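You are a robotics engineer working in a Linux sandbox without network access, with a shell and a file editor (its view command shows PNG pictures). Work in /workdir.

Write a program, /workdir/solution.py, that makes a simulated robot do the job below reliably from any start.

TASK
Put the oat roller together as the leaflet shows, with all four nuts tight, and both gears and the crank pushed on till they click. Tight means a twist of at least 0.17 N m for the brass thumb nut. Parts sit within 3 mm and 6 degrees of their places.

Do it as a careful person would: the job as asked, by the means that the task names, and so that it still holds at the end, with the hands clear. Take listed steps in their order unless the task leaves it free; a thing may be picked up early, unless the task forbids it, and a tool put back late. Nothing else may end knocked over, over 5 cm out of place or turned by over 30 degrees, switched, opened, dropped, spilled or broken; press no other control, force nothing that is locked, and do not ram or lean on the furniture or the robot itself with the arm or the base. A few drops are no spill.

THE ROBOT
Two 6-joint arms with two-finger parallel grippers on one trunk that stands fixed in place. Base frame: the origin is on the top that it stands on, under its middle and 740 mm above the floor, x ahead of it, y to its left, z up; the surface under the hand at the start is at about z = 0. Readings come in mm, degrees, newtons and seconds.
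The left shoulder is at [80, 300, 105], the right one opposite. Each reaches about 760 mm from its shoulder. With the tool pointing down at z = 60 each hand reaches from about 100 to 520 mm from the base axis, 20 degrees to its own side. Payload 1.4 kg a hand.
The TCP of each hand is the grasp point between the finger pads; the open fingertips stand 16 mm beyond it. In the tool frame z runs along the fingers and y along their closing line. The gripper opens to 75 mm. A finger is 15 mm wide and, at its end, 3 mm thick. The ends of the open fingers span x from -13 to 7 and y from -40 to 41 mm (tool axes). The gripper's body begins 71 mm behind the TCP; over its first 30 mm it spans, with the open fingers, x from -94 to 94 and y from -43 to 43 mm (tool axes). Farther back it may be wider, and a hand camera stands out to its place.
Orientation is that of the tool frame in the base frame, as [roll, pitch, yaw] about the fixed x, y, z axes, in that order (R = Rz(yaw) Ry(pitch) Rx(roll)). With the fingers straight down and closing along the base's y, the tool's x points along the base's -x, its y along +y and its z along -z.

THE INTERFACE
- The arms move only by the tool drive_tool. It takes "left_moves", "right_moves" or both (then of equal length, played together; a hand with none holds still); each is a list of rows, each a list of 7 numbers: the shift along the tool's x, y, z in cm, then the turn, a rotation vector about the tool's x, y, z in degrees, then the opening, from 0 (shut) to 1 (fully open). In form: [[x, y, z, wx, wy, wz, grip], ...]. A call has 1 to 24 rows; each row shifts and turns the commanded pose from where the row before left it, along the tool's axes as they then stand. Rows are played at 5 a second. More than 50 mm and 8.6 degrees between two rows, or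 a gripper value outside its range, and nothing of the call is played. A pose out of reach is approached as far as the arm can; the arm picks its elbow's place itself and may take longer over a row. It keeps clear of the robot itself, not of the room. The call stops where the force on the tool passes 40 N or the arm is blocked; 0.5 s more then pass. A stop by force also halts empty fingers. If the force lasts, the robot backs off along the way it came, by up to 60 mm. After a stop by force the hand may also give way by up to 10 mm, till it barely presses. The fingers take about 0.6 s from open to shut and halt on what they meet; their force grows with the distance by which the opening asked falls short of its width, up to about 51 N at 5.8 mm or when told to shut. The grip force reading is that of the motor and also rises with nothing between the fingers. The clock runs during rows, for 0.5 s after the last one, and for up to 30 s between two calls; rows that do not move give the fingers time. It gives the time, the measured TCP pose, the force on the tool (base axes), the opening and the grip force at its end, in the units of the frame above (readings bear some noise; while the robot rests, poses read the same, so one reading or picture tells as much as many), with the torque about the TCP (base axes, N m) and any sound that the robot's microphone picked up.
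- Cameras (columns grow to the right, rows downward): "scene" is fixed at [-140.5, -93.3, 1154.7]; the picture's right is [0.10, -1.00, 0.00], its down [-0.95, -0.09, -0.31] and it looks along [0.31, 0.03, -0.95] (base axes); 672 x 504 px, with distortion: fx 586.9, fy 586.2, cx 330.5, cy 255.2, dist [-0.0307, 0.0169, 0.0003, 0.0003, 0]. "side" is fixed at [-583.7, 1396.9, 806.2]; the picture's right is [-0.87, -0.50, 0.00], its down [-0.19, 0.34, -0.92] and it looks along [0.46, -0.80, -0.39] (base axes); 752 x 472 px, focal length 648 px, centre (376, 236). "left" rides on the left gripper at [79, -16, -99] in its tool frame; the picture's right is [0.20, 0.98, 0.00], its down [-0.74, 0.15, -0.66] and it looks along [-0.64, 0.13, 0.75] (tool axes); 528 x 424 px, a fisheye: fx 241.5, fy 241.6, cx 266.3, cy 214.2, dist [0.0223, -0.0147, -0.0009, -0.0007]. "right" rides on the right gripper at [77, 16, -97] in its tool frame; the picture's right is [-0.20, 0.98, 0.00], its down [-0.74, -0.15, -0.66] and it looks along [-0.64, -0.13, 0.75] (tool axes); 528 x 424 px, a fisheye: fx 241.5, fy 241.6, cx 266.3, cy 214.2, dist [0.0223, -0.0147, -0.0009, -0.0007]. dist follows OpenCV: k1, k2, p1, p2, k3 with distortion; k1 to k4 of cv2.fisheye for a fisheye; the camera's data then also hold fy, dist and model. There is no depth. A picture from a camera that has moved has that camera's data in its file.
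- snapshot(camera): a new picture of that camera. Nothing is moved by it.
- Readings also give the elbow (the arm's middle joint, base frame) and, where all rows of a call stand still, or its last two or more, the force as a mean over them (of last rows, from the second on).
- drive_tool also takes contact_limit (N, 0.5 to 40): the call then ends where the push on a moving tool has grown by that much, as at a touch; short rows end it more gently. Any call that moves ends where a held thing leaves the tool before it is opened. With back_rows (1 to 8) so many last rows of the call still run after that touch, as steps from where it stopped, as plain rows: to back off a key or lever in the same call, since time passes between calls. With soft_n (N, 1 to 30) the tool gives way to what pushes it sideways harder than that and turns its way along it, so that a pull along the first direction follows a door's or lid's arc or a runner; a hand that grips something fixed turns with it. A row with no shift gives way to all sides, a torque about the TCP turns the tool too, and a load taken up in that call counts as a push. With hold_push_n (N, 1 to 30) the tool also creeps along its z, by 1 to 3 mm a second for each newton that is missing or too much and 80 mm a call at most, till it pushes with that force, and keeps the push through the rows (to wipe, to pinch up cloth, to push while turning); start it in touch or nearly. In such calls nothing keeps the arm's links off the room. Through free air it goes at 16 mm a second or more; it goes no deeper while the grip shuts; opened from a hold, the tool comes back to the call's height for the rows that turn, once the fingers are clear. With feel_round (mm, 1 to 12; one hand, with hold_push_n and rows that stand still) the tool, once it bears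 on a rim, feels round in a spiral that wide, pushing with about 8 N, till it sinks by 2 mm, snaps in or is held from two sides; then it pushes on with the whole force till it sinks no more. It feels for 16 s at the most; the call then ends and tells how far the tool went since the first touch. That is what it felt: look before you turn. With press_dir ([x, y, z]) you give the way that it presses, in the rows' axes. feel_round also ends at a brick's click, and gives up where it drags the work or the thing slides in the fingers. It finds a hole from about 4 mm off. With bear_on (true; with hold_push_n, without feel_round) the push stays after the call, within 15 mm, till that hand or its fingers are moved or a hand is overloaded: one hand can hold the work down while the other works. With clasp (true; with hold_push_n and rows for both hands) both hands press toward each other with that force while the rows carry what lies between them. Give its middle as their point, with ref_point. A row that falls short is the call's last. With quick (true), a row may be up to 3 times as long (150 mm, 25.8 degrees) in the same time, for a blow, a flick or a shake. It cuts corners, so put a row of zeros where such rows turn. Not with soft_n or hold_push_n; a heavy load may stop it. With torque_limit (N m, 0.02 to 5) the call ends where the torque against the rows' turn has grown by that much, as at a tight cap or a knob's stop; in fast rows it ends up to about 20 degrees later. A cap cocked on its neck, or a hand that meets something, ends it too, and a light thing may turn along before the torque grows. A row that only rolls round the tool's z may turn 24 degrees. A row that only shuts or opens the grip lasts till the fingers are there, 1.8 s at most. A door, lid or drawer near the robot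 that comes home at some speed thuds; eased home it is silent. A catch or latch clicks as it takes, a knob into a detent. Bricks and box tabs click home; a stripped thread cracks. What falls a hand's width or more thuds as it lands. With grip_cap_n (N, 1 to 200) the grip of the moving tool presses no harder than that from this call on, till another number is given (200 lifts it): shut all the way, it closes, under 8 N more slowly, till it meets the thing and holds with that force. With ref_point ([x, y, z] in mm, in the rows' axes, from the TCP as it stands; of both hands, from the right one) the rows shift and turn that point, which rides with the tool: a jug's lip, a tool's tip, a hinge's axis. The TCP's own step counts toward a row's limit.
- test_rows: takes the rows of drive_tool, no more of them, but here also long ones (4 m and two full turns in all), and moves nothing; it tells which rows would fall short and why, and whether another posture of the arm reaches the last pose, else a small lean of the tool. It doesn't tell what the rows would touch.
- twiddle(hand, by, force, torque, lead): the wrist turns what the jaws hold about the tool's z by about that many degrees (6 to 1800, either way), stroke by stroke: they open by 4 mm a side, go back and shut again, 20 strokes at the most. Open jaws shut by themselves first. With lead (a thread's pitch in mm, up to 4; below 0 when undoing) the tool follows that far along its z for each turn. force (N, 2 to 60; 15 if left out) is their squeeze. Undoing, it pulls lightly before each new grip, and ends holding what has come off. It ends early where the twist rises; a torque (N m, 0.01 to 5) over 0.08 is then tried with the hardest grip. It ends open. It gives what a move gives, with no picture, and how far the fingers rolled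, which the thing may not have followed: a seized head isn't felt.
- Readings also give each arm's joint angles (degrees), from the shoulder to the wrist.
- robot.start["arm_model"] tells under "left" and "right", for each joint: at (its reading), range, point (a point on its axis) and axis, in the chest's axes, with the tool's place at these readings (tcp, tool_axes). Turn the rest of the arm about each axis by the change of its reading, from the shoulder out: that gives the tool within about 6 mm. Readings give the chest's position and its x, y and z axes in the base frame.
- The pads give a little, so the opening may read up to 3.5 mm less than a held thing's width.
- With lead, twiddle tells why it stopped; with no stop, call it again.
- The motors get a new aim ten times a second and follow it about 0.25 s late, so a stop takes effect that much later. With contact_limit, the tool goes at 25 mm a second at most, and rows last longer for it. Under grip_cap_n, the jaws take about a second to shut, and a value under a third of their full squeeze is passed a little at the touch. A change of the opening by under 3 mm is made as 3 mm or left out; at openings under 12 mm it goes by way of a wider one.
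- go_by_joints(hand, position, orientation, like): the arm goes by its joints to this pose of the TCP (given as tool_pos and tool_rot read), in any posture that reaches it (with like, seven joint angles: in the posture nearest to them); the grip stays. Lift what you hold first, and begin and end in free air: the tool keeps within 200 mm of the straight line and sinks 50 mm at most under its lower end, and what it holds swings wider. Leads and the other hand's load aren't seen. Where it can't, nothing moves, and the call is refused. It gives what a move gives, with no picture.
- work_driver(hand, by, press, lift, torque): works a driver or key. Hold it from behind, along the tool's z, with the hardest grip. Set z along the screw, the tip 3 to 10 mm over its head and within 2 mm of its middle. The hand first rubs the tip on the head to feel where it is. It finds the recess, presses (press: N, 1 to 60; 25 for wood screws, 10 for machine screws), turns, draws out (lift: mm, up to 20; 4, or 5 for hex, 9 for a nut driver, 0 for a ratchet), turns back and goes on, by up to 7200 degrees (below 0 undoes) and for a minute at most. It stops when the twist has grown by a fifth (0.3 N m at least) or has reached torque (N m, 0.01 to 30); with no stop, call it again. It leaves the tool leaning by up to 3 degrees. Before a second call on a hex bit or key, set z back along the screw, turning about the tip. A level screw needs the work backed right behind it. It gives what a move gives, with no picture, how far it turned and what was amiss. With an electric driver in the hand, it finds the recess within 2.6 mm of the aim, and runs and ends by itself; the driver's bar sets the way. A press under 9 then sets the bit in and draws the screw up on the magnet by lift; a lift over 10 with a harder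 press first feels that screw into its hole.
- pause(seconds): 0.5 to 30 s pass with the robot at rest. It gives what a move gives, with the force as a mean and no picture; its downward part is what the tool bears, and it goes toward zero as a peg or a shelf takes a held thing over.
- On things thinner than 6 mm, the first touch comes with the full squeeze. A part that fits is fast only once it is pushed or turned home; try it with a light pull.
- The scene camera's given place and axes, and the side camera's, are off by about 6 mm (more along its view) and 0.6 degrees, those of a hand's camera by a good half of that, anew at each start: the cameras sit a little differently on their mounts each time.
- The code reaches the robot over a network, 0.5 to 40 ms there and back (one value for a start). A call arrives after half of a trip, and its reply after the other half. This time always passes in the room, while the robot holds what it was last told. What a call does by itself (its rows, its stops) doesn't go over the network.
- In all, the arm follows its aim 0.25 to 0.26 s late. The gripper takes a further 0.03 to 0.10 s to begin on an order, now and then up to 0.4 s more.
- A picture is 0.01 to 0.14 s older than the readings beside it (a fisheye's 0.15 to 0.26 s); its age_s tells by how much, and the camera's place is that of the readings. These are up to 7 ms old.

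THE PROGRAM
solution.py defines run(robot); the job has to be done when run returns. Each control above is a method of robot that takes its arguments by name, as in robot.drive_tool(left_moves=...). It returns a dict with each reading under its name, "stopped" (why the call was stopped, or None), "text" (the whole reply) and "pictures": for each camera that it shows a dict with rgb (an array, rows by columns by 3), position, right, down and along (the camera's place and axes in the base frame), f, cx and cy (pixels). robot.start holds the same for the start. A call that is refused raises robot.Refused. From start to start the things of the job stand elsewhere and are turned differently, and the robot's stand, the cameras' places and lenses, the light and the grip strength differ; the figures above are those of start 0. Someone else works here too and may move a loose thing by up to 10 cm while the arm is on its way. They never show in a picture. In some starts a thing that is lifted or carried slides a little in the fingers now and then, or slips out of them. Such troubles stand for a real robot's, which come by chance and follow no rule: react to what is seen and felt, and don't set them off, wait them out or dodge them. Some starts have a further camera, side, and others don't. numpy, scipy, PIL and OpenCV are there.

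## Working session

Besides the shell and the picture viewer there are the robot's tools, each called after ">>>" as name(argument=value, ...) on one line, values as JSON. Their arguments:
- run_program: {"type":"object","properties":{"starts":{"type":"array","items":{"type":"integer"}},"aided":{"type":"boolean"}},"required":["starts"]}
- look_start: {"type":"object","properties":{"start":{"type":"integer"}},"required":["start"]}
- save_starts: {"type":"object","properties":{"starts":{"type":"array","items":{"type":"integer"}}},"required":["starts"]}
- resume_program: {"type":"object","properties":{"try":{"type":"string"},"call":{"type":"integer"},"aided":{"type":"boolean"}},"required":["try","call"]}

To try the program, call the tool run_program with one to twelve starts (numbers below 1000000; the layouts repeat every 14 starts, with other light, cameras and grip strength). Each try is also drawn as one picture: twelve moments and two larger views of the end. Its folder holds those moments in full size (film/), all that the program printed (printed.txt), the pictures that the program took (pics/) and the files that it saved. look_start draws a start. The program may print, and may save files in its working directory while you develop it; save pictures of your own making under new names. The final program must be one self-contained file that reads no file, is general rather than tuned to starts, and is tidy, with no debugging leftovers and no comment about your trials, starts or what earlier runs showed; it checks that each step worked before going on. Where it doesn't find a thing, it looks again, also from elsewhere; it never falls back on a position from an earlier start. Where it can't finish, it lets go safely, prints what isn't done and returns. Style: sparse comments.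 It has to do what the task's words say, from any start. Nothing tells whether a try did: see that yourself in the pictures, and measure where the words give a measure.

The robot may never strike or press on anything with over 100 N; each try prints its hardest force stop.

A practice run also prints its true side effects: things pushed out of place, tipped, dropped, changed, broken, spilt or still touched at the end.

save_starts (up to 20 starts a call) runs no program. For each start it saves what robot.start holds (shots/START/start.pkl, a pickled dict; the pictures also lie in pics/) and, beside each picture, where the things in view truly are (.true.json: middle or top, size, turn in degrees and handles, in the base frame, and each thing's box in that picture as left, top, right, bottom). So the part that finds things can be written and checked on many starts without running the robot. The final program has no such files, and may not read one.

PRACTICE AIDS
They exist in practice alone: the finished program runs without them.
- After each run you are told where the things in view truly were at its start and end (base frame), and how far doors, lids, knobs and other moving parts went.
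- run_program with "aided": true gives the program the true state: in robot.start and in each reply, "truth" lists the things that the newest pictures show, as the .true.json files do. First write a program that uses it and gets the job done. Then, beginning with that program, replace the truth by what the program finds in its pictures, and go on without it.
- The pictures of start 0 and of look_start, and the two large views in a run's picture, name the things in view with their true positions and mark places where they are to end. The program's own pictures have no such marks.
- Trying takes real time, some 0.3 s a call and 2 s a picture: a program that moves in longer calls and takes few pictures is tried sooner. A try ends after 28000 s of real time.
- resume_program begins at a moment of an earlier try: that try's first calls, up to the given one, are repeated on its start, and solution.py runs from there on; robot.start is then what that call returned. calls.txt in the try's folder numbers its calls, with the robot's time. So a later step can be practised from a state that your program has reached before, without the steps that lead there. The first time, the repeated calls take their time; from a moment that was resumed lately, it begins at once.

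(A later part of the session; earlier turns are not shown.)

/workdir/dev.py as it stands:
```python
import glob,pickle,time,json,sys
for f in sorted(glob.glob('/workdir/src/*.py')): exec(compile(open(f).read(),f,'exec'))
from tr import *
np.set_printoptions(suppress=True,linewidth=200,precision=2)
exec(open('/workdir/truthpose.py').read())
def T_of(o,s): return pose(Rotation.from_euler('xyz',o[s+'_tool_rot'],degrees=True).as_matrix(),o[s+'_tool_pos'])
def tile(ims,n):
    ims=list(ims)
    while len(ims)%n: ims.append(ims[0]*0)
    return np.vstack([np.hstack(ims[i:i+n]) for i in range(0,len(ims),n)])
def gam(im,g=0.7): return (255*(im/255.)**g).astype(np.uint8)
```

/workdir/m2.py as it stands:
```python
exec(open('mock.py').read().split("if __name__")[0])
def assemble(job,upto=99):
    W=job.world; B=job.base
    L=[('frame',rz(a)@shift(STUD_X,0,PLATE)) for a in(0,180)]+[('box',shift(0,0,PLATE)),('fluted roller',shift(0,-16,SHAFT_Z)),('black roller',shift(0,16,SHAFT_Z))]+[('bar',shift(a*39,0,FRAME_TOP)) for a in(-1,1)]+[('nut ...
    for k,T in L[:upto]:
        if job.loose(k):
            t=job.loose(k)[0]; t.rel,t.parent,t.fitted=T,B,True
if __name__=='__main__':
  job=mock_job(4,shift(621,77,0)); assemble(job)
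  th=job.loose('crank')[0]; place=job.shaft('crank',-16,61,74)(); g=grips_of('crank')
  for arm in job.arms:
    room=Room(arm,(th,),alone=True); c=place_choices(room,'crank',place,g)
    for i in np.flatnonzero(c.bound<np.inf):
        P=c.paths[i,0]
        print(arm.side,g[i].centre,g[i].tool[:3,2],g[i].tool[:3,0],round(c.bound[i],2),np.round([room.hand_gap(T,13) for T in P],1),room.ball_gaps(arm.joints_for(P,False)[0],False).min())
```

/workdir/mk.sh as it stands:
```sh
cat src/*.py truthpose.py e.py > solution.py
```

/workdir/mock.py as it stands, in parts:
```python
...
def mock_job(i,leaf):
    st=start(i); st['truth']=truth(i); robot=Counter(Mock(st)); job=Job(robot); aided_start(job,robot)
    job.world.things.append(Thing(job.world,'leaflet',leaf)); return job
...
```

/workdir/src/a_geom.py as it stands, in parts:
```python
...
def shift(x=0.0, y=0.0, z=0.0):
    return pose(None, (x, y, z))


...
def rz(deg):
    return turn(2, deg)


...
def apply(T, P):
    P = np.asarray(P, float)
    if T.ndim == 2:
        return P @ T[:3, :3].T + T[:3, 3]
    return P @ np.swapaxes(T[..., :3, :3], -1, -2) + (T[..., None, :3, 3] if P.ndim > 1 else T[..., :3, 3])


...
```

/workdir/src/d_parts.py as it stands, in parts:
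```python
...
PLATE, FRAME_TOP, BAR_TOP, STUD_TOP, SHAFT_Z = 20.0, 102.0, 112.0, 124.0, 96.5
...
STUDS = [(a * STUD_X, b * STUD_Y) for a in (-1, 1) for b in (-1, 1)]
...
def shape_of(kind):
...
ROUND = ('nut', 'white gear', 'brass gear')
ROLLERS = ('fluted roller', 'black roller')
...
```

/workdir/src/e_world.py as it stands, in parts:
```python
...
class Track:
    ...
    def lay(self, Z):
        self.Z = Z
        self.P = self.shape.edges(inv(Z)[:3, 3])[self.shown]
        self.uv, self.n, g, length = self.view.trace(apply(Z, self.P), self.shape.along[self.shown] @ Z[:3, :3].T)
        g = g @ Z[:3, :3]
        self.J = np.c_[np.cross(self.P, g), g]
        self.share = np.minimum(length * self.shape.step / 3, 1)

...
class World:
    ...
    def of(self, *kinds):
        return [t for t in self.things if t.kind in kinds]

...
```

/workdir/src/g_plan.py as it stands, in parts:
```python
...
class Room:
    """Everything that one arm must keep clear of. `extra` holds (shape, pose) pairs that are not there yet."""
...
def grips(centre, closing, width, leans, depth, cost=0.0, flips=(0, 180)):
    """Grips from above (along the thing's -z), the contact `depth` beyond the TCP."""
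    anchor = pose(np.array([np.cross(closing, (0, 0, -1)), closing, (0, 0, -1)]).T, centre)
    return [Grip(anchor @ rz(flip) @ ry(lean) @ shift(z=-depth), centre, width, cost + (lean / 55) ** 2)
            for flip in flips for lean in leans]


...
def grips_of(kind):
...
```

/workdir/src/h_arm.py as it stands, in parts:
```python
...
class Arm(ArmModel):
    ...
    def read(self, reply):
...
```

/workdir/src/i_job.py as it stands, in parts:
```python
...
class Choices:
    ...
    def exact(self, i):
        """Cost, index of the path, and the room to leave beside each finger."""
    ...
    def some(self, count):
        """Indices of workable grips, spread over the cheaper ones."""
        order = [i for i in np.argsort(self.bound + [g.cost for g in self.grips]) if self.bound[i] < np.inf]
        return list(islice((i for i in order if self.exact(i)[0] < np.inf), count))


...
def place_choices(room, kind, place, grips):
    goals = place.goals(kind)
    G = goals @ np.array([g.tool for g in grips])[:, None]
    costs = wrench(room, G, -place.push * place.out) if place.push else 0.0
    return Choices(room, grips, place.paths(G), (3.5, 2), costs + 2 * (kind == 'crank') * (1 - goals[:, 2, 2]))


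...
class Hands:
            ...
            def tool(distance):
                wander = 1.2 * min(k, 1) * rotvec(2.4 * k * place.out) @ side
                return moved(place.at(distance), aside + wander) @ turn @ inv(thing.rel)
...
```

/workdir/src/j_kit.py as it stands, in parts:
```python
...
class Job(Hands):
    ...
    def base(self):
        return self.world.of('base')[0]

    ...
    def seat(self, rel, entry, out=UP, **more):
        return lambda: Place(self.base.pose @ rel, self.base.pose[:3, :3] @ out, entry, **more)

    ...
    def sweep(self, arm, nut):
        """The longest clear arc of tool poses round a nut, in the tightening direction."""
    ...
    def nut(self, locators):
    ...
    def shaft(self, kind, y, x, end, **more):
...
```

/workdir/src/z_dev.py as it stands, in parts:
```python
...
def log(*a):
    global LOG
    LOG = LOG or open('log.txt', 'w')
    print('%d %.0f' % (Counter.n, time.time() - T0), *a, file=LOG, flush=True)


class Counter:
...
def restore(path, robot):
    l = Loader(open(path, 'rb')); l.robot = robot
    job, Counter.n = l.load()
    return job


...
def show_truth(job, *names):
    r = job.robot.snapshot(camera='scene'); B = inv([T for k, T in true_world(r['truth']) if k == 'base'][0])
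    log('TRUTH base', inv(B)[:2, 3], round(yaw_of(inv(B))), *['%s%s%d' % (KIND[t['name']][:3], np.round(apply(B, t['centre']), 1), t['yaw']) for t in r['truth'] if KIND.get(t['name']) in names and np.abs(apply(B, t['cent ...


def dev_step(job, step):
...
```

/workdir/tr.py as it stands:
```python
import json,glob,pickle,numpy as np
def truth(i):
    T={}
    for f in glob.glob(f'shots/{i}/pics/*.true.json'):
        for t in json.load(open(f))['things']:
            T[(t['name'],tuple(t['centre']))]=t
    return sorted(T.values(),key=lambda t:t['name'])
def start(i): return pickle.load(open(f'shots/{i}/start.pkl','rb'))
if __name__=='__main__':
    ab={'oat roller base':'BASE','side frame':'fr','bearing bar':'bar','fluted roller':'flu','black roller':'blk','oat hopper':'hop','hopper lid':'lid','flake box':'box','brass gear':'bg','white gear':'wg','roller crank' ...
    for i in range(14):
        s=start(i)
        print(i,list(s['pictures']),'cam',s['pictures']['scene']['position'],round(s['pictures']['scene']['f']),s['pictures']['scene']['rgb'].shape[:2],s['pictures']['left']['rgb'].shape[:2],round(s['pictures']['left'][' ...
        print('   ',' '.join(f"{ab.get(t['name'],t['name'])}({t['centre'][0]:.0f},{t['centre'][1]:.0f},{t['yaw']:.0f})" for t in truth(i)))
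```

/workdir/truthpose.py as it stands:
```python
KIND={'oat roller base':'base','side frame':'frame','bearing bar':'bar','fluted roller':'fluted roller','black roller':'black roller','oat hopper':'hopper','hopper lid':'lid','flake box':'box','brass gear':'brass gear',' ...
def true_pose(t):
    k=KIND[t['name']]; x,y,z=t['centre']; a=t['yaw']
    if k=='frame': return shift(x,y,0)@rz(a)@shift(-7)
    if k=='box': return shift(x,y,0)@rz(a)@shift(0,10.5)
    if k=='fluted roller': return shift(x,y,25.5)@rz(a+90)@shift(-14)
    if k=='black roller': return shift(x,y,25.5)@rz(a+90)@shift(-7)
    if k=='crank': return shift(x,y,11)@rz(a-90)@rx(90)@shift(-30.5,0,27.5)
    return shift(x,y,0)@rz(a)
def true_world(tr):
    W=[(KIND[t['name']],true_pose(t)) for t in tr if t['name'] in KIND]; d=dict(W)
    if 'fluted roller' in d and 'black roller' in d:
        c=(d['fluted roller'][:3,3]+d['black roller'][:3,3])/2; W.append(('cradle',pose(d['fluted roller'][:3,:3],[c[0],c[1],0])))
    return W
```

```bash
cd /workdir; cat > e.py <<'E'
def run(robot):
    robot=Counter(robot)
    try:
        job=restore('/workdir/runs/018_start4/ck_bars.pkl',robot)
        show_truth(job,'bar',*ROLLERS)
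        for step in ('gears','crank'):
            dev_step(job,step); show_truth(job,'white gear','brass gear','crank',*ROLLERS)
        locators = [job.seat(shift(*at, BAR_TOP), STUD_TOP - BAR_TOP) for at in STUDS]
        for _ in range(2):
            locators.pop(job.nut(locators)); show_truth(job,'nut','crank')
    except Exception: log(traceback.format_exc())
E
sh mk.sh; sed -n '188,193p' runs/018_start4/calls.txt | cut -c1-150
```

```text
188 299.3 s drive_tool
189 301.5 s drive_tool
190 301.5 s snapshot
191 302.1 s snapshot
192 305.6 s drive_tool
193 305.6 s snapshot
```

>>> resume_program(try="018_start4", call=190, aided=true)

```text
start 4: the program ran to its end; ended at 369 s after 40 calls; force stops 0; side effects: none; picture: runs/019_start4/film.png
truly, at the start (base frame, mm): oat roller base middle [277.0, -183.0, 62.0], turned 179.0 degrees; side frame middle [112.0, -100.0, 41.0], turned 9.0 degrees; bearing bar middle [287.0, 168.0, 11.0], turned -1.0 degrees; side frame middle [475.0, 261.0, 41.0], turned 5.0 degrees; bearing bar middle [337.0, 17.0, 11.0], turned -103.0 degrees; fluted roller middle [233.0, -394.0, 26.0], turned -180.0 degrees; black roller middle [293.0, -386.0, 26.0], turned -180.0 degrees; oat hopper middle [517.0, -214.0, 38.0], turned 57.0 degrees; hopper lid middle [502.0, -442.0, 17.0], turned 65.0 degrees; flake box middle [463.0, -86.0, 20.0], turned -94.0 degrees; brass gear middle [249.0, -666.0, 6.0], turned -7.0 degrees; white gear middle [368.0, -297.0, 6.0], turned 129.0 degrees; roller crank middle [170.0, -580.0, 11.0], turned -16.0 degrees; brass thumb nut middle [201.0, 253.0, 8.0], turned -12.0 degrees; brass thumb nut middle [540.0, 17.0, 8.0], turned 107.0 degrees; brass thumb nut middle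 [312.0, 274.0, 8.0], turned -173.0 degrees
truly, at the end (base frame, mm): oat roller base middle [277.0, -183.0, 62.0], turned 179.0 degrees; side frame middle [324.0, -183.0, 61.0], turned -1.0 degrees; bearing bar middle [317.0, -183.0, 113.0], turned -1.0 degrees; side frame middle [232.0, -182.0, 61.0], turned 179.0 degrees; bearing bar middle [238.0, -182.0, 113.0], turned 179.0 degrees; fluted roller middle [265.0, -166.0, 96.0], turned 89.0 degrees; black roller middle [271.0, -198.0, 96.0], turned 89.0 degrees; oat hopper middle [517.0, -214.0, 38.0], turned 57.0 degrees; hopper lid middle [502.0, -442.0, 17.0], turned 65.0 degrees; flake box middle [463.0, -86.0, 20.0], turned -94.0 degrees; brass gear middle [249.0, -666.0, 6.0], turned -7.0 degrees; white gear middle [223.0, -198.0, 96.0], turned -91.0 degrees; roller crank middle [170.0, -580.0, 11.0], turned -16.0 degrees; brass thumb nut middle [201.0, 253.0, 8.0], turned -12.0 degrees; brass thumb nut middle [540.0, 17.0, 8.0], turned 107.0 degrees; brass thumb nut middle [312.0, 274.0, 8.0], turned -173.0 degrees
```

```bash
cd /workdir; grep -v -E "settle" runs/019_start4/log.txt | cut -c1-230 | tail -50
```

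```text
191 467 TRUTH base [ 277. -183.] 179 bar[-40.   -0.7 113. ]-1 bar[ 40.   -0.3 113. ]179 flu[ 14.3 -16.8  96. ]89 bla[ 6.7 16.1 96. ]89
191 468 PICK white gear right [ 367. -297.   -0.] tool z [-0.08  0.49 -0.87] x [-0.14  0.86  0.5 ] centre [0. 0. 9.] cost 0.5975206611570247 (np.float64(1.1605853505828794), np.int64(16), 6)
193 475   look right pic193 [1.  0.3] bas50 fra80 bar93 fra90 hop90 lid99 whi53 cra88 cra70 F98
195 478   look right pic195 [1.  0.2] bas55 fra79 fra94 hop89 lid74 whi49 cra79 cra60 F91
201 485 closed 34.3 for 35 rel [-0.2  0.1 -0.1  0.1  0.5 -0.1]
203 489   look right pic203 [0.3 0.1] bas59 fra72 bar93 fra92 hop91 lid74 whi51 cra80 cra77
203 489 in hand [ 0.  -0.9  0.  -0.7 -0.1  1.6] 0.4758658262942088 F [-0.1  -0.43 -1.43] [-0.01 -0.02  0.01]
203 489 CARRY white gear 5.847484866110078 tool z [ 0.87 -0.01 -0.49]
206 504   look right pic206 [1.1 0.4] bas63 fra91 bar70 flu77 box87 whi51 cra66
206 504 in hand [-0.1 -1.7 -0.2 -1.2 -0.3  2.4] 0.5195153700808327 F [0.32 0.51 0.33] [ 0.01  0.06 -0.02]
208 508   look right pic208 [0.4 0.1] bas59 fra87 bar79 flu66 lid80 box82 whi55 nut74 cra66
212 520 bite (0, 0) left 9.1 of 12 F [ 0.3   0.07 -0.4 ] [-0.01  0.02  0.01] off [-0.  -0.3  0.   0.9 -0.3  9.1]
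215 526   look right pic215 [0.1 0.1] bas62 fra89 bar68 flu73 lid77 box81 whi54 nut72 cra65
220 540 bite (0, 0) left 8.3 of 12 F [-0.57  1.79  1.14] [-0.02  0.05 -0.02] off [-0.1 -0.3 -0.1  0.5 -0.6  8.3]
221 546 on F [-3.58  0.78  0.81] [-0.02  0.05 -0.03] off [-0.4 -0.4  0.1  1.3 -1.   2. ]
222 555 push 6 F [-3.08 -1.31 -2.78] [0.1 0.1 0. ] off [-0.1 -0.4 -0.   0.6 -0.3  1.1] False
223 564 push 12 F [-7.59 -1.89 -2.75] [ 0.04  0.09 -0.05] off [ 0.1 -0.1  0.2  0.3 -0.1 -0. ] False
224 573    ! ['heard: snap']
224 573 push 18 F [-9.95 -0.89 -3.82] [-0.05  0.42 -0.07] off [ 0.8 -0.1  0.  -0.3  0.4 -0.9] False
225 582 push 24 F [-15.31  -1.44  -2.5 ] [-0.06  0.21 -0.2 ] off [ 1.1  0.1 -0.2 -0.8  1.4 -1.6] False
226 592 push 30 F [-18.34  -2.7   -6.88] [-0.01  0.12 -0.22] off [ 1.6  0.1 -0.2 -1.2  2.3 -2.2] False
230 615   look right pic230 [0.7 0.3] bas72 fra93 bar77 flu77 box88 whi52 cra69 F88
230 616 SEATED white gear 0.5542389244756412 [ 0.1  0.   0.1  0.3 -0.1  1. ]
230 619 relay brass gear [8, 4] 229
230 624 TROUBLE no place to set the brass gear down
230 624 Traceback (most recent call last):
  File "solution.py", line 1959, in run
    dev_step(job,step); show_truth(job,'white gear','brass gear','crank',*ROLLERS)
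    ~~~~~~~~^^^^^^^^^^
  File "solution.py", line 1932, in dev_step
    getattr(job, step)(); break
    ~~~~~~~~~~~~~~~~~~^^
  File "solution.py", line 1807, in gears
    self.gear('brass gear', -ROLLER_Y, 74)
    ~~~~~~~~~^^^^^^^^^^^^^^^^^^^^^^^^^^^^^
  File "solution.py", line 1790, in gear
    arm, thing, _ = self.fetch(self.loose(kind), [locate])
                    ~~~~~~~~~~^^^^^^^^^^^^^^^^^^^^^^^^^^^^
  File "solution.py", line 1644, in fetch
    self.relay(min(things, key=lambda t: np.linalg.norm(t.middle - places[0].goal[:3, 3])), places)
    ~~~~~~~~~~^^^^^^^^^^^^^^^^^^^^^^^^^^^^^^^^^^^^^^^^^^^^^^^^^^^^^^^^^^^^^^^^^^^^^^^^^^^^^^^^^^^^^
  File "solution.py", line 1633, in relay
    raise Trouble('no place to set the %s down' % kind)
<run_path>.Trouble: no place to set the brass gear down
```

```bash
cd /workdir; python3 tr.py | cut -c1-420; cat more/4.json
```

```text
0 ['scene', 'right', 'left', 'side'] cam [-140.5  -93.3 1154.7] 587 (504, 672) (424, 528) 242 fisheye
    bar(394,218,-4) bar(230,408,-134) blk(333,-292,-169) bg(190,-245,75) nut(343,98,111) nut(253,102,91) nut(256,324,29) box(473,33,-166) flu(275,-310,-169) lid(290,-485,-42) hop(429,-135,166) BASE(205,-101,3) crk(127,-444,2) fr(300,202,-70) fr(124,23,73) wg(477,-321,146)
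1 ['scene', 'right', 'left', 'side'] cam [ 228.7  394.8 1161.3] 489 (504, 672) (424, 528) 242 fisheye
    bar(589,205,48) bar(304,498,7) blk(157,27,131) bg(51,91,-161) nut(585,423,36) nut(681,239,-45) nut(387,394,23) box(454,33,172) flu(112,68,131) lid(215,-257,-114) hop(334,-85,122) BASE(343,227,-125) crk(51,-141,-37) fr(523,149,-133) fr(653,359,-40) wg(-56,-104,1)
2 ['scene', 'right', 'left', 'side'] cam [  64.1   18.3 1216.7] 489 (504, 672) (424, 528) 242 fisheye
    bar(491,61,-33) bar(190,-7,-65) blk(334,-545,172) bg(54,-605,-77) nut(300,-186,-15) nut(330,-20,141) nut(157,86,179) box(448,-84,50) flu(274,-544,172) lid(464,-728,178) hop(528,-543,63) BASE(230,-333,-63) crk(206,-777,5) fr(411,-301,164) fr(162,-134,101) wg(103,-523,-141)
3 ['scene', 'right', 'left', 'side'] cam [  54.4  -37.5 1219.8] 474 (504, 672) (424, 528) 242 fisheye
    bar(456,66,79) bar(298,-109,-16) blk(311,-542,168) bg(102,-506,124) nut(330,28,180) nut(151,-253,-53) nut(337,144,-15) box(440,-118,157) flu(251,-536,168) lid(600,-564,-8) hop(421,-506,13) BASE(371,-335,164) crk(338,-805,-13) fr(186,-350,126) fr(130,-116,-37) wg(424,-619,-175)
4 ['scene', 'right', 'left', 'side'] cam [-112.8 -118.2 1123.4] 484 (504, 672) (424, 528) 242 fisheye
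    bar(287,168,-1) bar(337,17,-103) blk(293,-386,-180) bg(249,-666,-7) nut(201,253,-12) nut(540,17,107) nut(312,274,-173) box(463,-86,-94) flu(233,-394,-180) lid(502,-442,65) hop(517,-214,57) BASE(277,-183,179) crk(170,-580,-16) fr(112,-100,9) fr(475,261,5) wg(368,-297,129)
5 ['scene', 'right', 'left', 'side'] cam [ 111.3   37.4 1155.4] 469 (504, 672) (424, 528) 242 fisheye
    bar(193,460,100) bar(375,371,146) blk(329,-235,-146) bg(95,-161,26) nut(254,171,-136) nut(129,36,114) nut(518,418,-179) box(328,190,-1) flu(283,-274,-146) lid(477,-357,-170) hop(513,-103,162) BASE(322,-45,-84) crk(173,-416,16) fr(128,-88,-92) fr(495,232,-171) wg(309,-497,122)
6 ['scene', 'right', 'left', 'side'] cam [ 320.3 -619.1 1263.4] 487 (504, 672) (424, 528) 242 fisheye
    bar(50,-97,106) bar(281,-95,38) blk(509,-501,-152) bg(557,-342,120) nut(130,-52,90) nut(287,-238,-80) nut(231,122,95) box(370,47,-168) flu(459,-535,-152) lid(815,-265,-179) hop(466,-270,-63) BASE(347,-382,145) crk(642,-552,40) fr(396,-151,142) fr(134,136,122) wg(695,-644,-35)
7 ['scene', 'right', 'left', 'side'] cam [-812.8 -169.4  941.7] 623 (504, 672) (424, 528) 242 fisheye
    bar(345,214,-18) bar(-65,127,33) blk(573,-262,-112) bg(456,-215,-83) nut(114,-108,134) nut(235,-122,141) nut(323,-55,141) box(449,107,-144) flu(557,-321,-112) lid(693,-438,-46) hop(424,-101,121) BASE(703,-115,42) crk(573,-528,38) fr(320,-213,-88) fr(148,1,-143) wg(357,-358,-174)
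8 ['scene', 'right', 'left', 'side'] cam [  50.8 -410.  1217.7] 514 (504, 672) (424, 528) 242 fisheye
    bar(163,77,-17) bar(92,-44,-20) blk(459,-504,-155) bg(776,-459,-163) nut(189,-164,86) nut(53,60,52) nut(303,-122,143) box(292,-3,162) flu(408,-536,-155) lid(664,-296,-108) hop(543,-381,-31) BASE(239,-421,168) crk(693,-569,33) fr(372,-182,-29) fr(149,-104,-29) wg(721,-414,162)
9 ['scene', 'right', 'left', 'side'] cam [ 330.7 -287.4 1211.5] 534 (504, 672) (424, 528) 242 fisheye
    bar(111,118,112) bar(-33,142,92) blk(501,-357,-102) bg(399,-307,88) nut(348,155,108) nut(261,263,36) nut(348,57,-180) box(470,-24,129) flu(496,-417,-102) lid(696,-259,-120) hop(586,-119,56) BASE(326,-174,47) crk(720,-446,10) fr(182,-135,143) fr(152,21,99) wg(511,-211,2)
10 ['scene', 'right', 'left', 'side'] cam [  51.7 -395.5 1489.4] 631 (504, 672) (424, 528) 242 fisheye
    bar(347,-368,-92) bar(328,71,-56) blk(625,-342,-114) bg(501,-407,44) nut(227,-47,-180) nut(477,42,-54) nut(302,-296,174) box(395,-34,43) flu(607,-400,-114) lid(824,-309,-35) hop(566,-74,-57) BASE(481,-222,-42) crk(676,-565,46) fr(162,-246,44) fr(169,202,89) wg(377,-534,-149)
11 ['scene', 'right', 'left', 'side'] cam [ 407.9 -283.5 1256.9] 530 (504, 672) (424, 528) 242 fisheye
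    bar(139,52,-107) bar(298,-128,-89) blk(482,-542,-162) bg(532,-408,120) nut(19,120,-29) nut(399,-20,-35) nut(292,122,-176) box(453,-271,108) flu(427,-568,-162) lid(764,-534,108) hop(694,-324,-145) BASE(288,-434,-157) crk(552,-639,34) fr(160,-213,-40) fr(97,-120,-113) wg(701,-676,-70)
12 ['scene', 'right', 'left', 'side'] cam [ -66.3 -379.7 1482.7] 658 (504, 672) (424, 528) 242 fisheye
    bar(-34,127,62) bar(315,139,18) blk(502,-352,-106) bg(789,-500,-153) nut(129,226,-2) nut(170,116,-143) nut(421,26,-109) box(501,-120,25) flu(493,-412,-106) lid(767,-161,-80) hop(295,-383,-138) BASE(338,-169,-45) crk(619,-583,52) fr(171,-228,-54) fr(223,-15,-97) wg(772,-384,108)
13 ['scene', 'right', 'left', 'side'] cam [ 528.9  -91.1 1215. ] 551 (504, 672) (424, 528) 242 fisheye
    bar(269,-317,-127) bar(89,105,144) blk(477,-269,-118) bg(555,-212,144) nut(166,-163,-11) nut(188,325,95) nut(189,65,16) box(389,45,142) flu(455,-325,-118) lid(742,-273,1) hop(684,-110,40) BASE(498,-59,46) crk(760,-437,54) fr(263,-83,-118) fr(119,-17,-48) wg(323,-260,-14)
[{"name": "brass thumb nut", "centre": [155, 28, 8], "yaw": 0}]
```

```bash
cd /workdir; cat > /tmp/lay.py <<'E'
exec(open('dev.py').read())
ims=[]
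for i in range(14):
    tr={(t['name'],tuple(t['centre'])):t for t in truth(i)+truth(i+14)}
    W=true_world(list(tr.values()))
    im=np.full((330,470,3),255,np.uint8); f=lambda P:np.c_[235-P[:,1]/4,260-P[:,0]/4].astype(np.int32)
    for y in(300,-300):
        c=tuple(f(np.array([[60,y]]))[0]); cv2.circle(im,c,12,(0,0,0),-1); cv2.circle(im,c,665//4,(220,220,220),1); cv2.circle(im,c,450//4,(220,235,220),1)
    cv2.circle(im,(235,260),10,(0,0,0),-1)
    col={'base':(60,60,60),'frame':(0,140,0),'bar':(150,150,150),'nut':(0,170,220),'white gear':(200,200,0),'brass gear':(0,100,220),'crank':(0,200,100),'hopper':(200,170,170),'lid':(0,0,200),'box':(80,140,190),'cradle':(120,200,240)}
    for k,T in W[::-1]:
        h=cv2.convexHull(f(apply(T,shape_of(k).hull))); cv2.fillPoly(im,[h],col.get(k,(0,0,0)))
        if k=='base': cv2.arrowedLine(im,*map(tuple,f(apply(T,[[0,0,0],[160,0,0]]))),(255,0,255),2)
    cv2.putText(im,'%d nuts %d'%(i,sum(k=='nut' for k,_ in W)),(5,20),0,0.6,(0,0,0),1); cv2.rectangle(im,(0,0),(469,329),(0,0,0)); ims.append(im)
cv2.imwrite('/tmp/lay.png',tile(ims,4))
E
python3 /tmp/lay.py
```

```text
(no output)
```

View /tmp/lay.png

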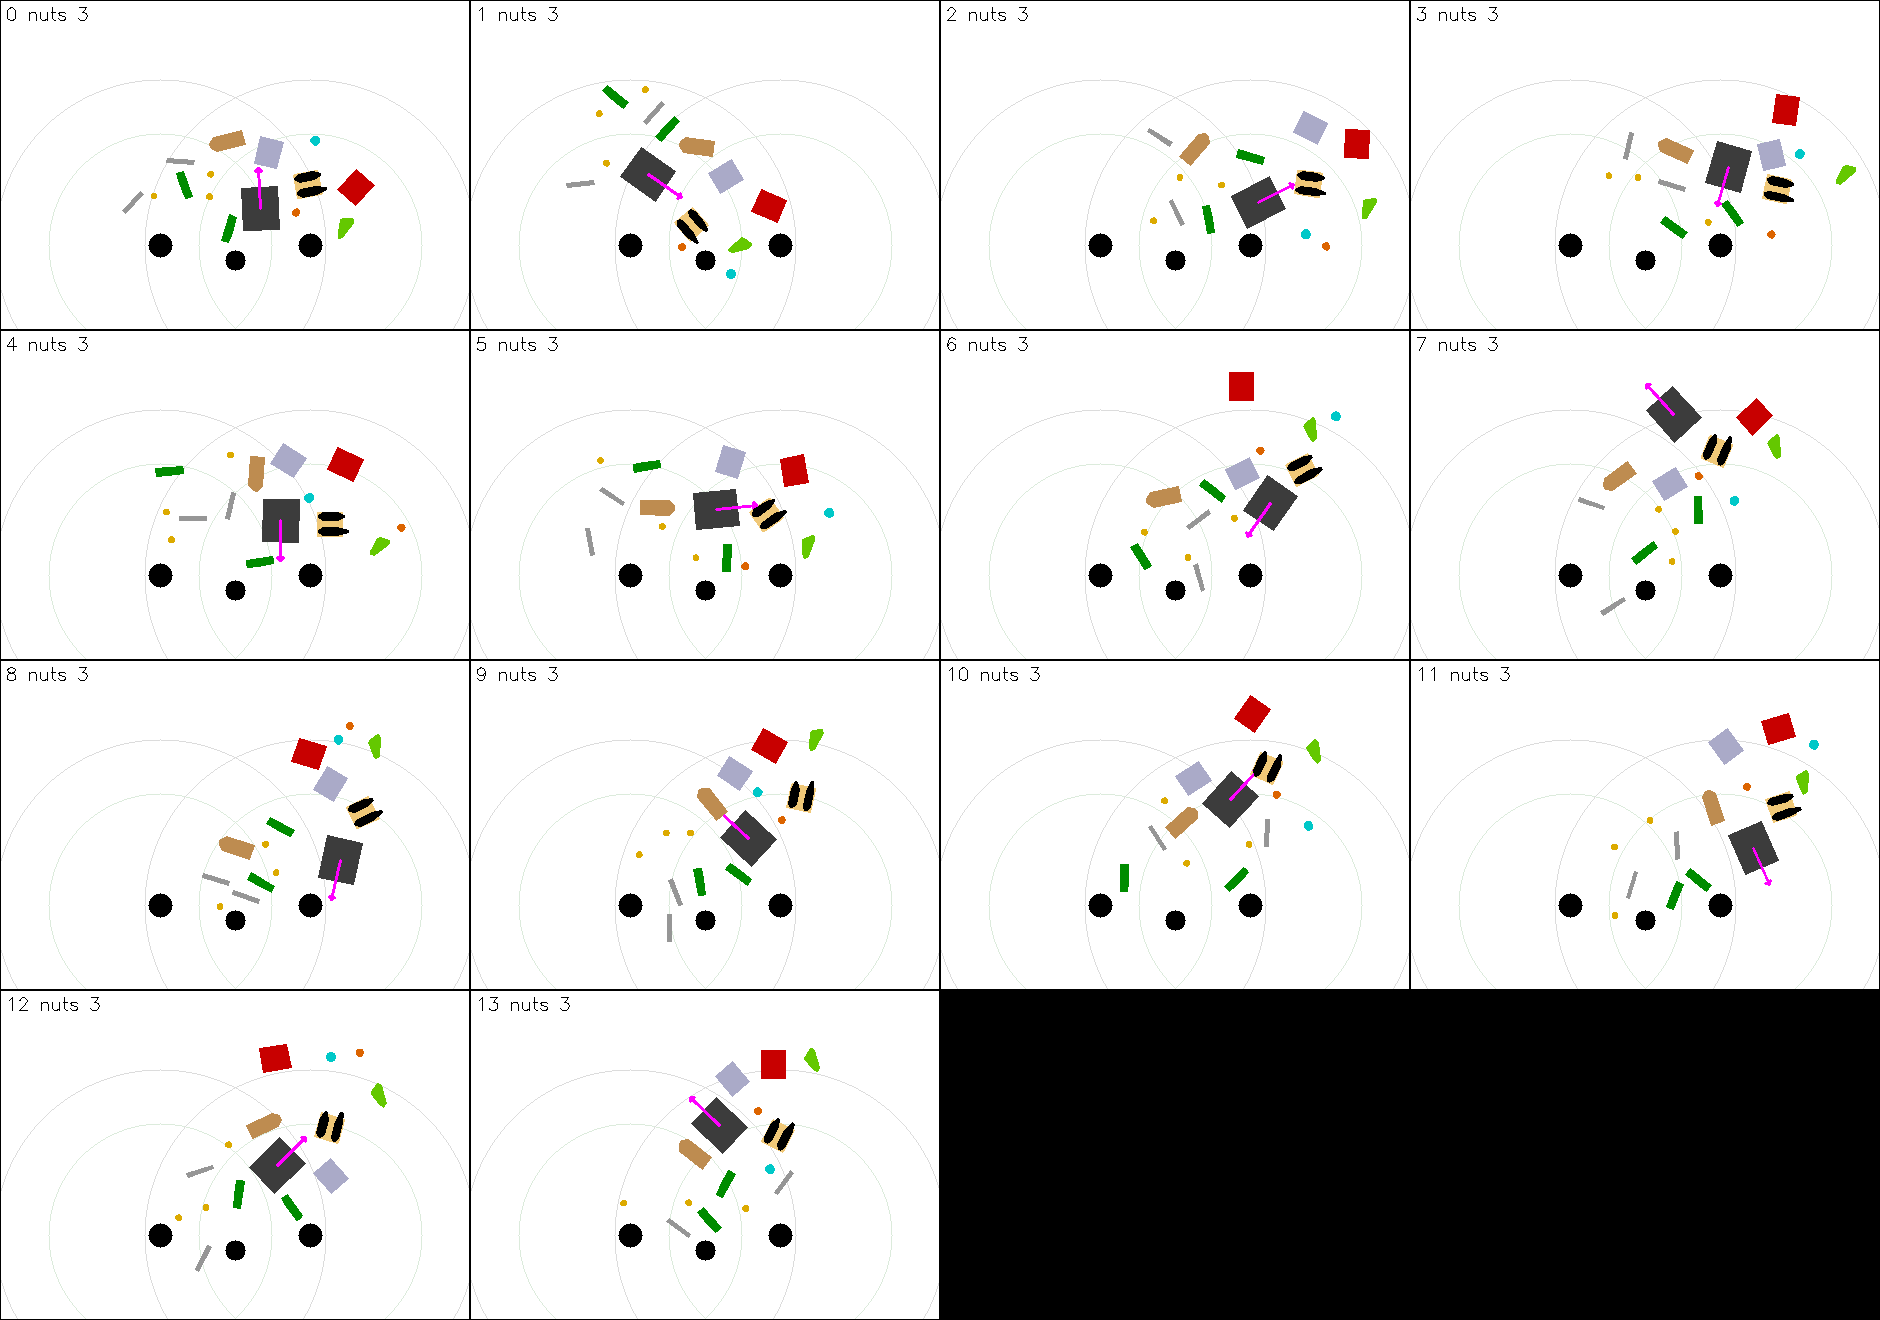

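```bash
cd /workdir
grep -v -E "^\s*$" runs/004_start*/printed.txt | cut -c1-200 | tail -40
cat > /tmp/map.py <<'E'
exec(open('m2.py').read().split("if __name__=='__main__':\n  job")[0])
def log(*a): pass
job=mock_job(4,shift(1621,77,0)); assemble(job,11); W=job.world
W.things[:]=[t for t in W.things if t.fitted or t.kind in('base',)]
def best(kind,place,arm,n=3):
    c=place_choices(Room(arm,alone=True),kind,place,[g for g in grips_of(kind) if kind not in ROUND or abs(g.tool[2,2])>0.8])
    return min([c.exact(i)[0]+c.grips[i].cost for i in c.some(n)]+[99])
part=int(sys.argv[1]); out={}
arm=job.arms[1]
for n,(r,d) in enumerate(product((280,330,380,430,480),(0,45))):
    if n%2!=part: continue
    for rel in range(90,271,15):
        job.base.rel=shift(60,-300)@rz(d)@shift(r)@rz(rel)
        a=best('white gear',job.shaft('white gear',16,48,60,push=16)(),arm); b=best('brass gear',job.shaft('brass gear',-16,48,74,push=16)(),arm)
        nuts=[job.sweep(arm,t)[0] for t in W.of('nut')] if rel%45==0 else []
        print(r,d,rel,'%.1f %.1f'%(a,b),np.round(nuts),flush=True)
E
(OMP_NUM_THREADS=1 python3 /tmp/map.py 0 > /tmp/map0.txt & OMP_NUM_THREADS=1 python3 /tmp/map.py 1 > /tmp/map1.txt; wait); paste /tmp/map0.txt /tmp/map1.txt | expand -t 44
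```

```text
280 0 90 99.0 99.0 [19. 20. 19. 20.]        280 45 90 99.0 99.0 [19. 20. 19. 20.]
280 0 105 4.1 3.1 []                        280 45 105 99.0 99.0 []
280 0 120 2.2 2.0 []                        280 45 120 99.0 99.0 []
280 0 135 2.4 1.4 [19. 19. 19. 19.]         280 45 135 2.3 2.3 [19. 19. 19. 19.]
280 0 150 4.0 1.3 []                        280 45 150 4.0 1.3 []
280 0 165 99.0 1.9 []                       280 45 165 99.0 1.9 []
280 0 180 99.0 99.0 [19. 19. 20. 20.]       280 45 180 99.0 99.0 [19. 19. 20. 20.]
280 0 195 99.0 99.0 []                      280 45 195 99.0 99.0 []
280 0 210 2.6 1.6 []                        280 45 210 2.6 1.6 []
280 0 225 2.1 1.5 [19. 19. 19. 19.]         280 45 225 2.1 1.5 [19. 19. 19. 19.]
280 0 240 2.8 2.2 []                        280 45 240 2.8 2.2 []
280 0 255 3.8 4.1 []                        280 45 255 3.8 4.1 []
280 0 270 99.0 99.0 [20. 19. 20. 19.]       280 45 270 99.0 99.0 [20. 19. 20. 19.]
330 0 90 99.0 99.0 [17. 19. 17. 19.]        330 45 90 99.0 99.0 [17. 19. 17. 19.]
330 0 105 2.5 2.3 []                        330 45 105 99.0 2.6 []
330 0 120 2.1 1.9 []                        330 45 120 99.0 5.1 []
330 0 135 2.4 1.3 [17. 19. 19. 19.]         330 45 135 2.5 4.0 [15. 19. 19. 19.]
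330 0 150 3.6 1.6 []                        330 45 150 3.6 1.6 []
330 0 165 4.0 2.0 []                        330 45 165 4.4 2.0 []
330 0 180 2.9 3.3 [17. 17. 19. 19.]         330 45 180 2.9 2.9 [17. 17. 19. 19.]
330 0 195 2.0 2.9 []                        330 45 195 2.0 2.9 []
330 0 210 1.9 1.6 []                        330 45 210 1.9 1.6 []
330 0 225 2.0 1.3 [19. 17. 19. 19.]         330 45 225 2.0 1.3 [19. 15. 19. 19.]
330 0 240 2.2 1.9 []                        330 45 240 2.2 1.9 []
330 0 255 2.9 2.5 []                        330 45 255 2.9 2.5 []
330 0 270 99.0 99.0 [19. 17. 19. 17.]       330 45 270 99.0 99.0 [19. 17. 19. 17.]
380 0 90 99.0 99.0 [15. 19. 15. 19.]        380 45 90 99.0 99.0 [15. 19. 15. 19.]
380 0 105 2.1 2.1 []                        380 45 105 2.1 2.1 []
380 0 120 2.4 1.8 []                        380 45 120 2.5 1.8 []
380 0 135 1.9 1.6 [15. 17. 17. 19.]         380 45 135 2.3 2.1 [15. 17. 15. 19.]
380 0 150 2.7 1.5 []                        380 45 150 2.7 1.5 []
380 0 165 3.6 2.0 []                        380 45 165 3.6 2.0 []
380 0 180 2.9 2.9 [15. 15. 19. 19.]         380 45 180 2.9 2.9 [15. 15. 19. 19.]
380 0 195 1.9 2.7 []                        380 45 195 1.9 2.7 []
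380 0 210 1.7 1.6 []                        380 45 210 1.7 1.6 []
380 0 225 1.8 1.6 [17. 15. 19. 17.]         380 45 225 1.8 1.6 [17. 15. 19. 15.]
380 0 240 2.0 1.6 []                        380 45 240 2.0 1.6 []
380 0 255 2.8 2.1 []                        380 45 255 2.8 2.1 []
380 0 270 99.0 99.0 [19. 15. 19. 15.]       380 45 270 99.0 99.0 [19. 15. 19. 15.]
430 0 90 99.0 99.0 [13. 15. 13. 15.]        430 45 90 99.0 99.0 [13. 17. 13. 17.]
430 0 105 2.1 2.1 []                        430 45 105 2.1 2.1 []
430 0 120 2.4 1.5 []                        430 45 120 2.4 1.5 []
430 0 135 1.9 1.8 [13. 15. 15. 17.]         430 45 135 1.9 1.8 [13. 15. 15. 17.]
430 0 150 1.9 1.7 []                        430 45 150 1.9 1.7 []
430 0 165 3.0 1.9 []                        430 45 165 3.0 1.9 []
430 0 180 2.5 2.8 [13. 13. 15. 15.]         430 45 180 2.5 2.8 [13. 13. 17. 17.]
430 0 195 1.8 2.4 []                        430 45 195 1.8 2.4 []
430 0 210 1.4 1.8 []                        430 45 210 1.4 1.8 []
430 0 225 2.0 1.7 [15. 13. 17. 15.]         430 45 225 2.0 1.7 [15. 13. 17. 15.]
430 0 240 2.0 1.5 []                        430 45 240 2.0 1.5 []
430 0 255 2.8 2.1 []                        430 45 255 2.8 2.1 []
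430 0 270 99.0 99.0 [15. 13. 15. 13.]       430 45 270 99.0 99.0 [17. 13. 17. 13.]
480 0 90 99.0 99.0 [10. 15. 10. 15.]        480 45 90 99.0 99.0 [11. 15. 11. 15.]
480 0 105 2.2 2.1 []                        480 45 105 2.2 2.1 []
480 0 120 2.1 1.3 []                        480 45 120 2.1 1.3 []
480 0 135 1.4 1.7 [ 9. 14. 13. 15.]         480 45 135 1.4 1.7 [ 9. 14. 14. 15.]
480 0 150 1.6 1.7 []                        480 45 150 1.6 1.7 []
480 0 165 2.0 1.9 []                        480 45 165 2.0 1.9 []
480 0 180 2.0 2.3 [11. 11. 15. 15.]         480 45 180 2.0 2.3 [11. 11. 15. 15.]
480 0 195 1.6 2.2 []                        480 45 195 1.6 2.2 []
480 0 210 1.2 1.7 []                        480 45 210 1.2 1.7 []
480 0 225 1.6 1.6 [14.  9. 15. 13.]         480 45 225 1.6 1.6 [14.  9. 15. 14.]
480 0 240 1.9 1.3 []                        480 45 240 1.9 1.3 []
480 0 255 2.8 2.0 []                        480 45 255 2.8 2.0 []
480 0 270 99.0 99.0 [15. 10. 15. 10.]       480 45 270 99.0 99.0 [15. 11. 15. 11.]
```

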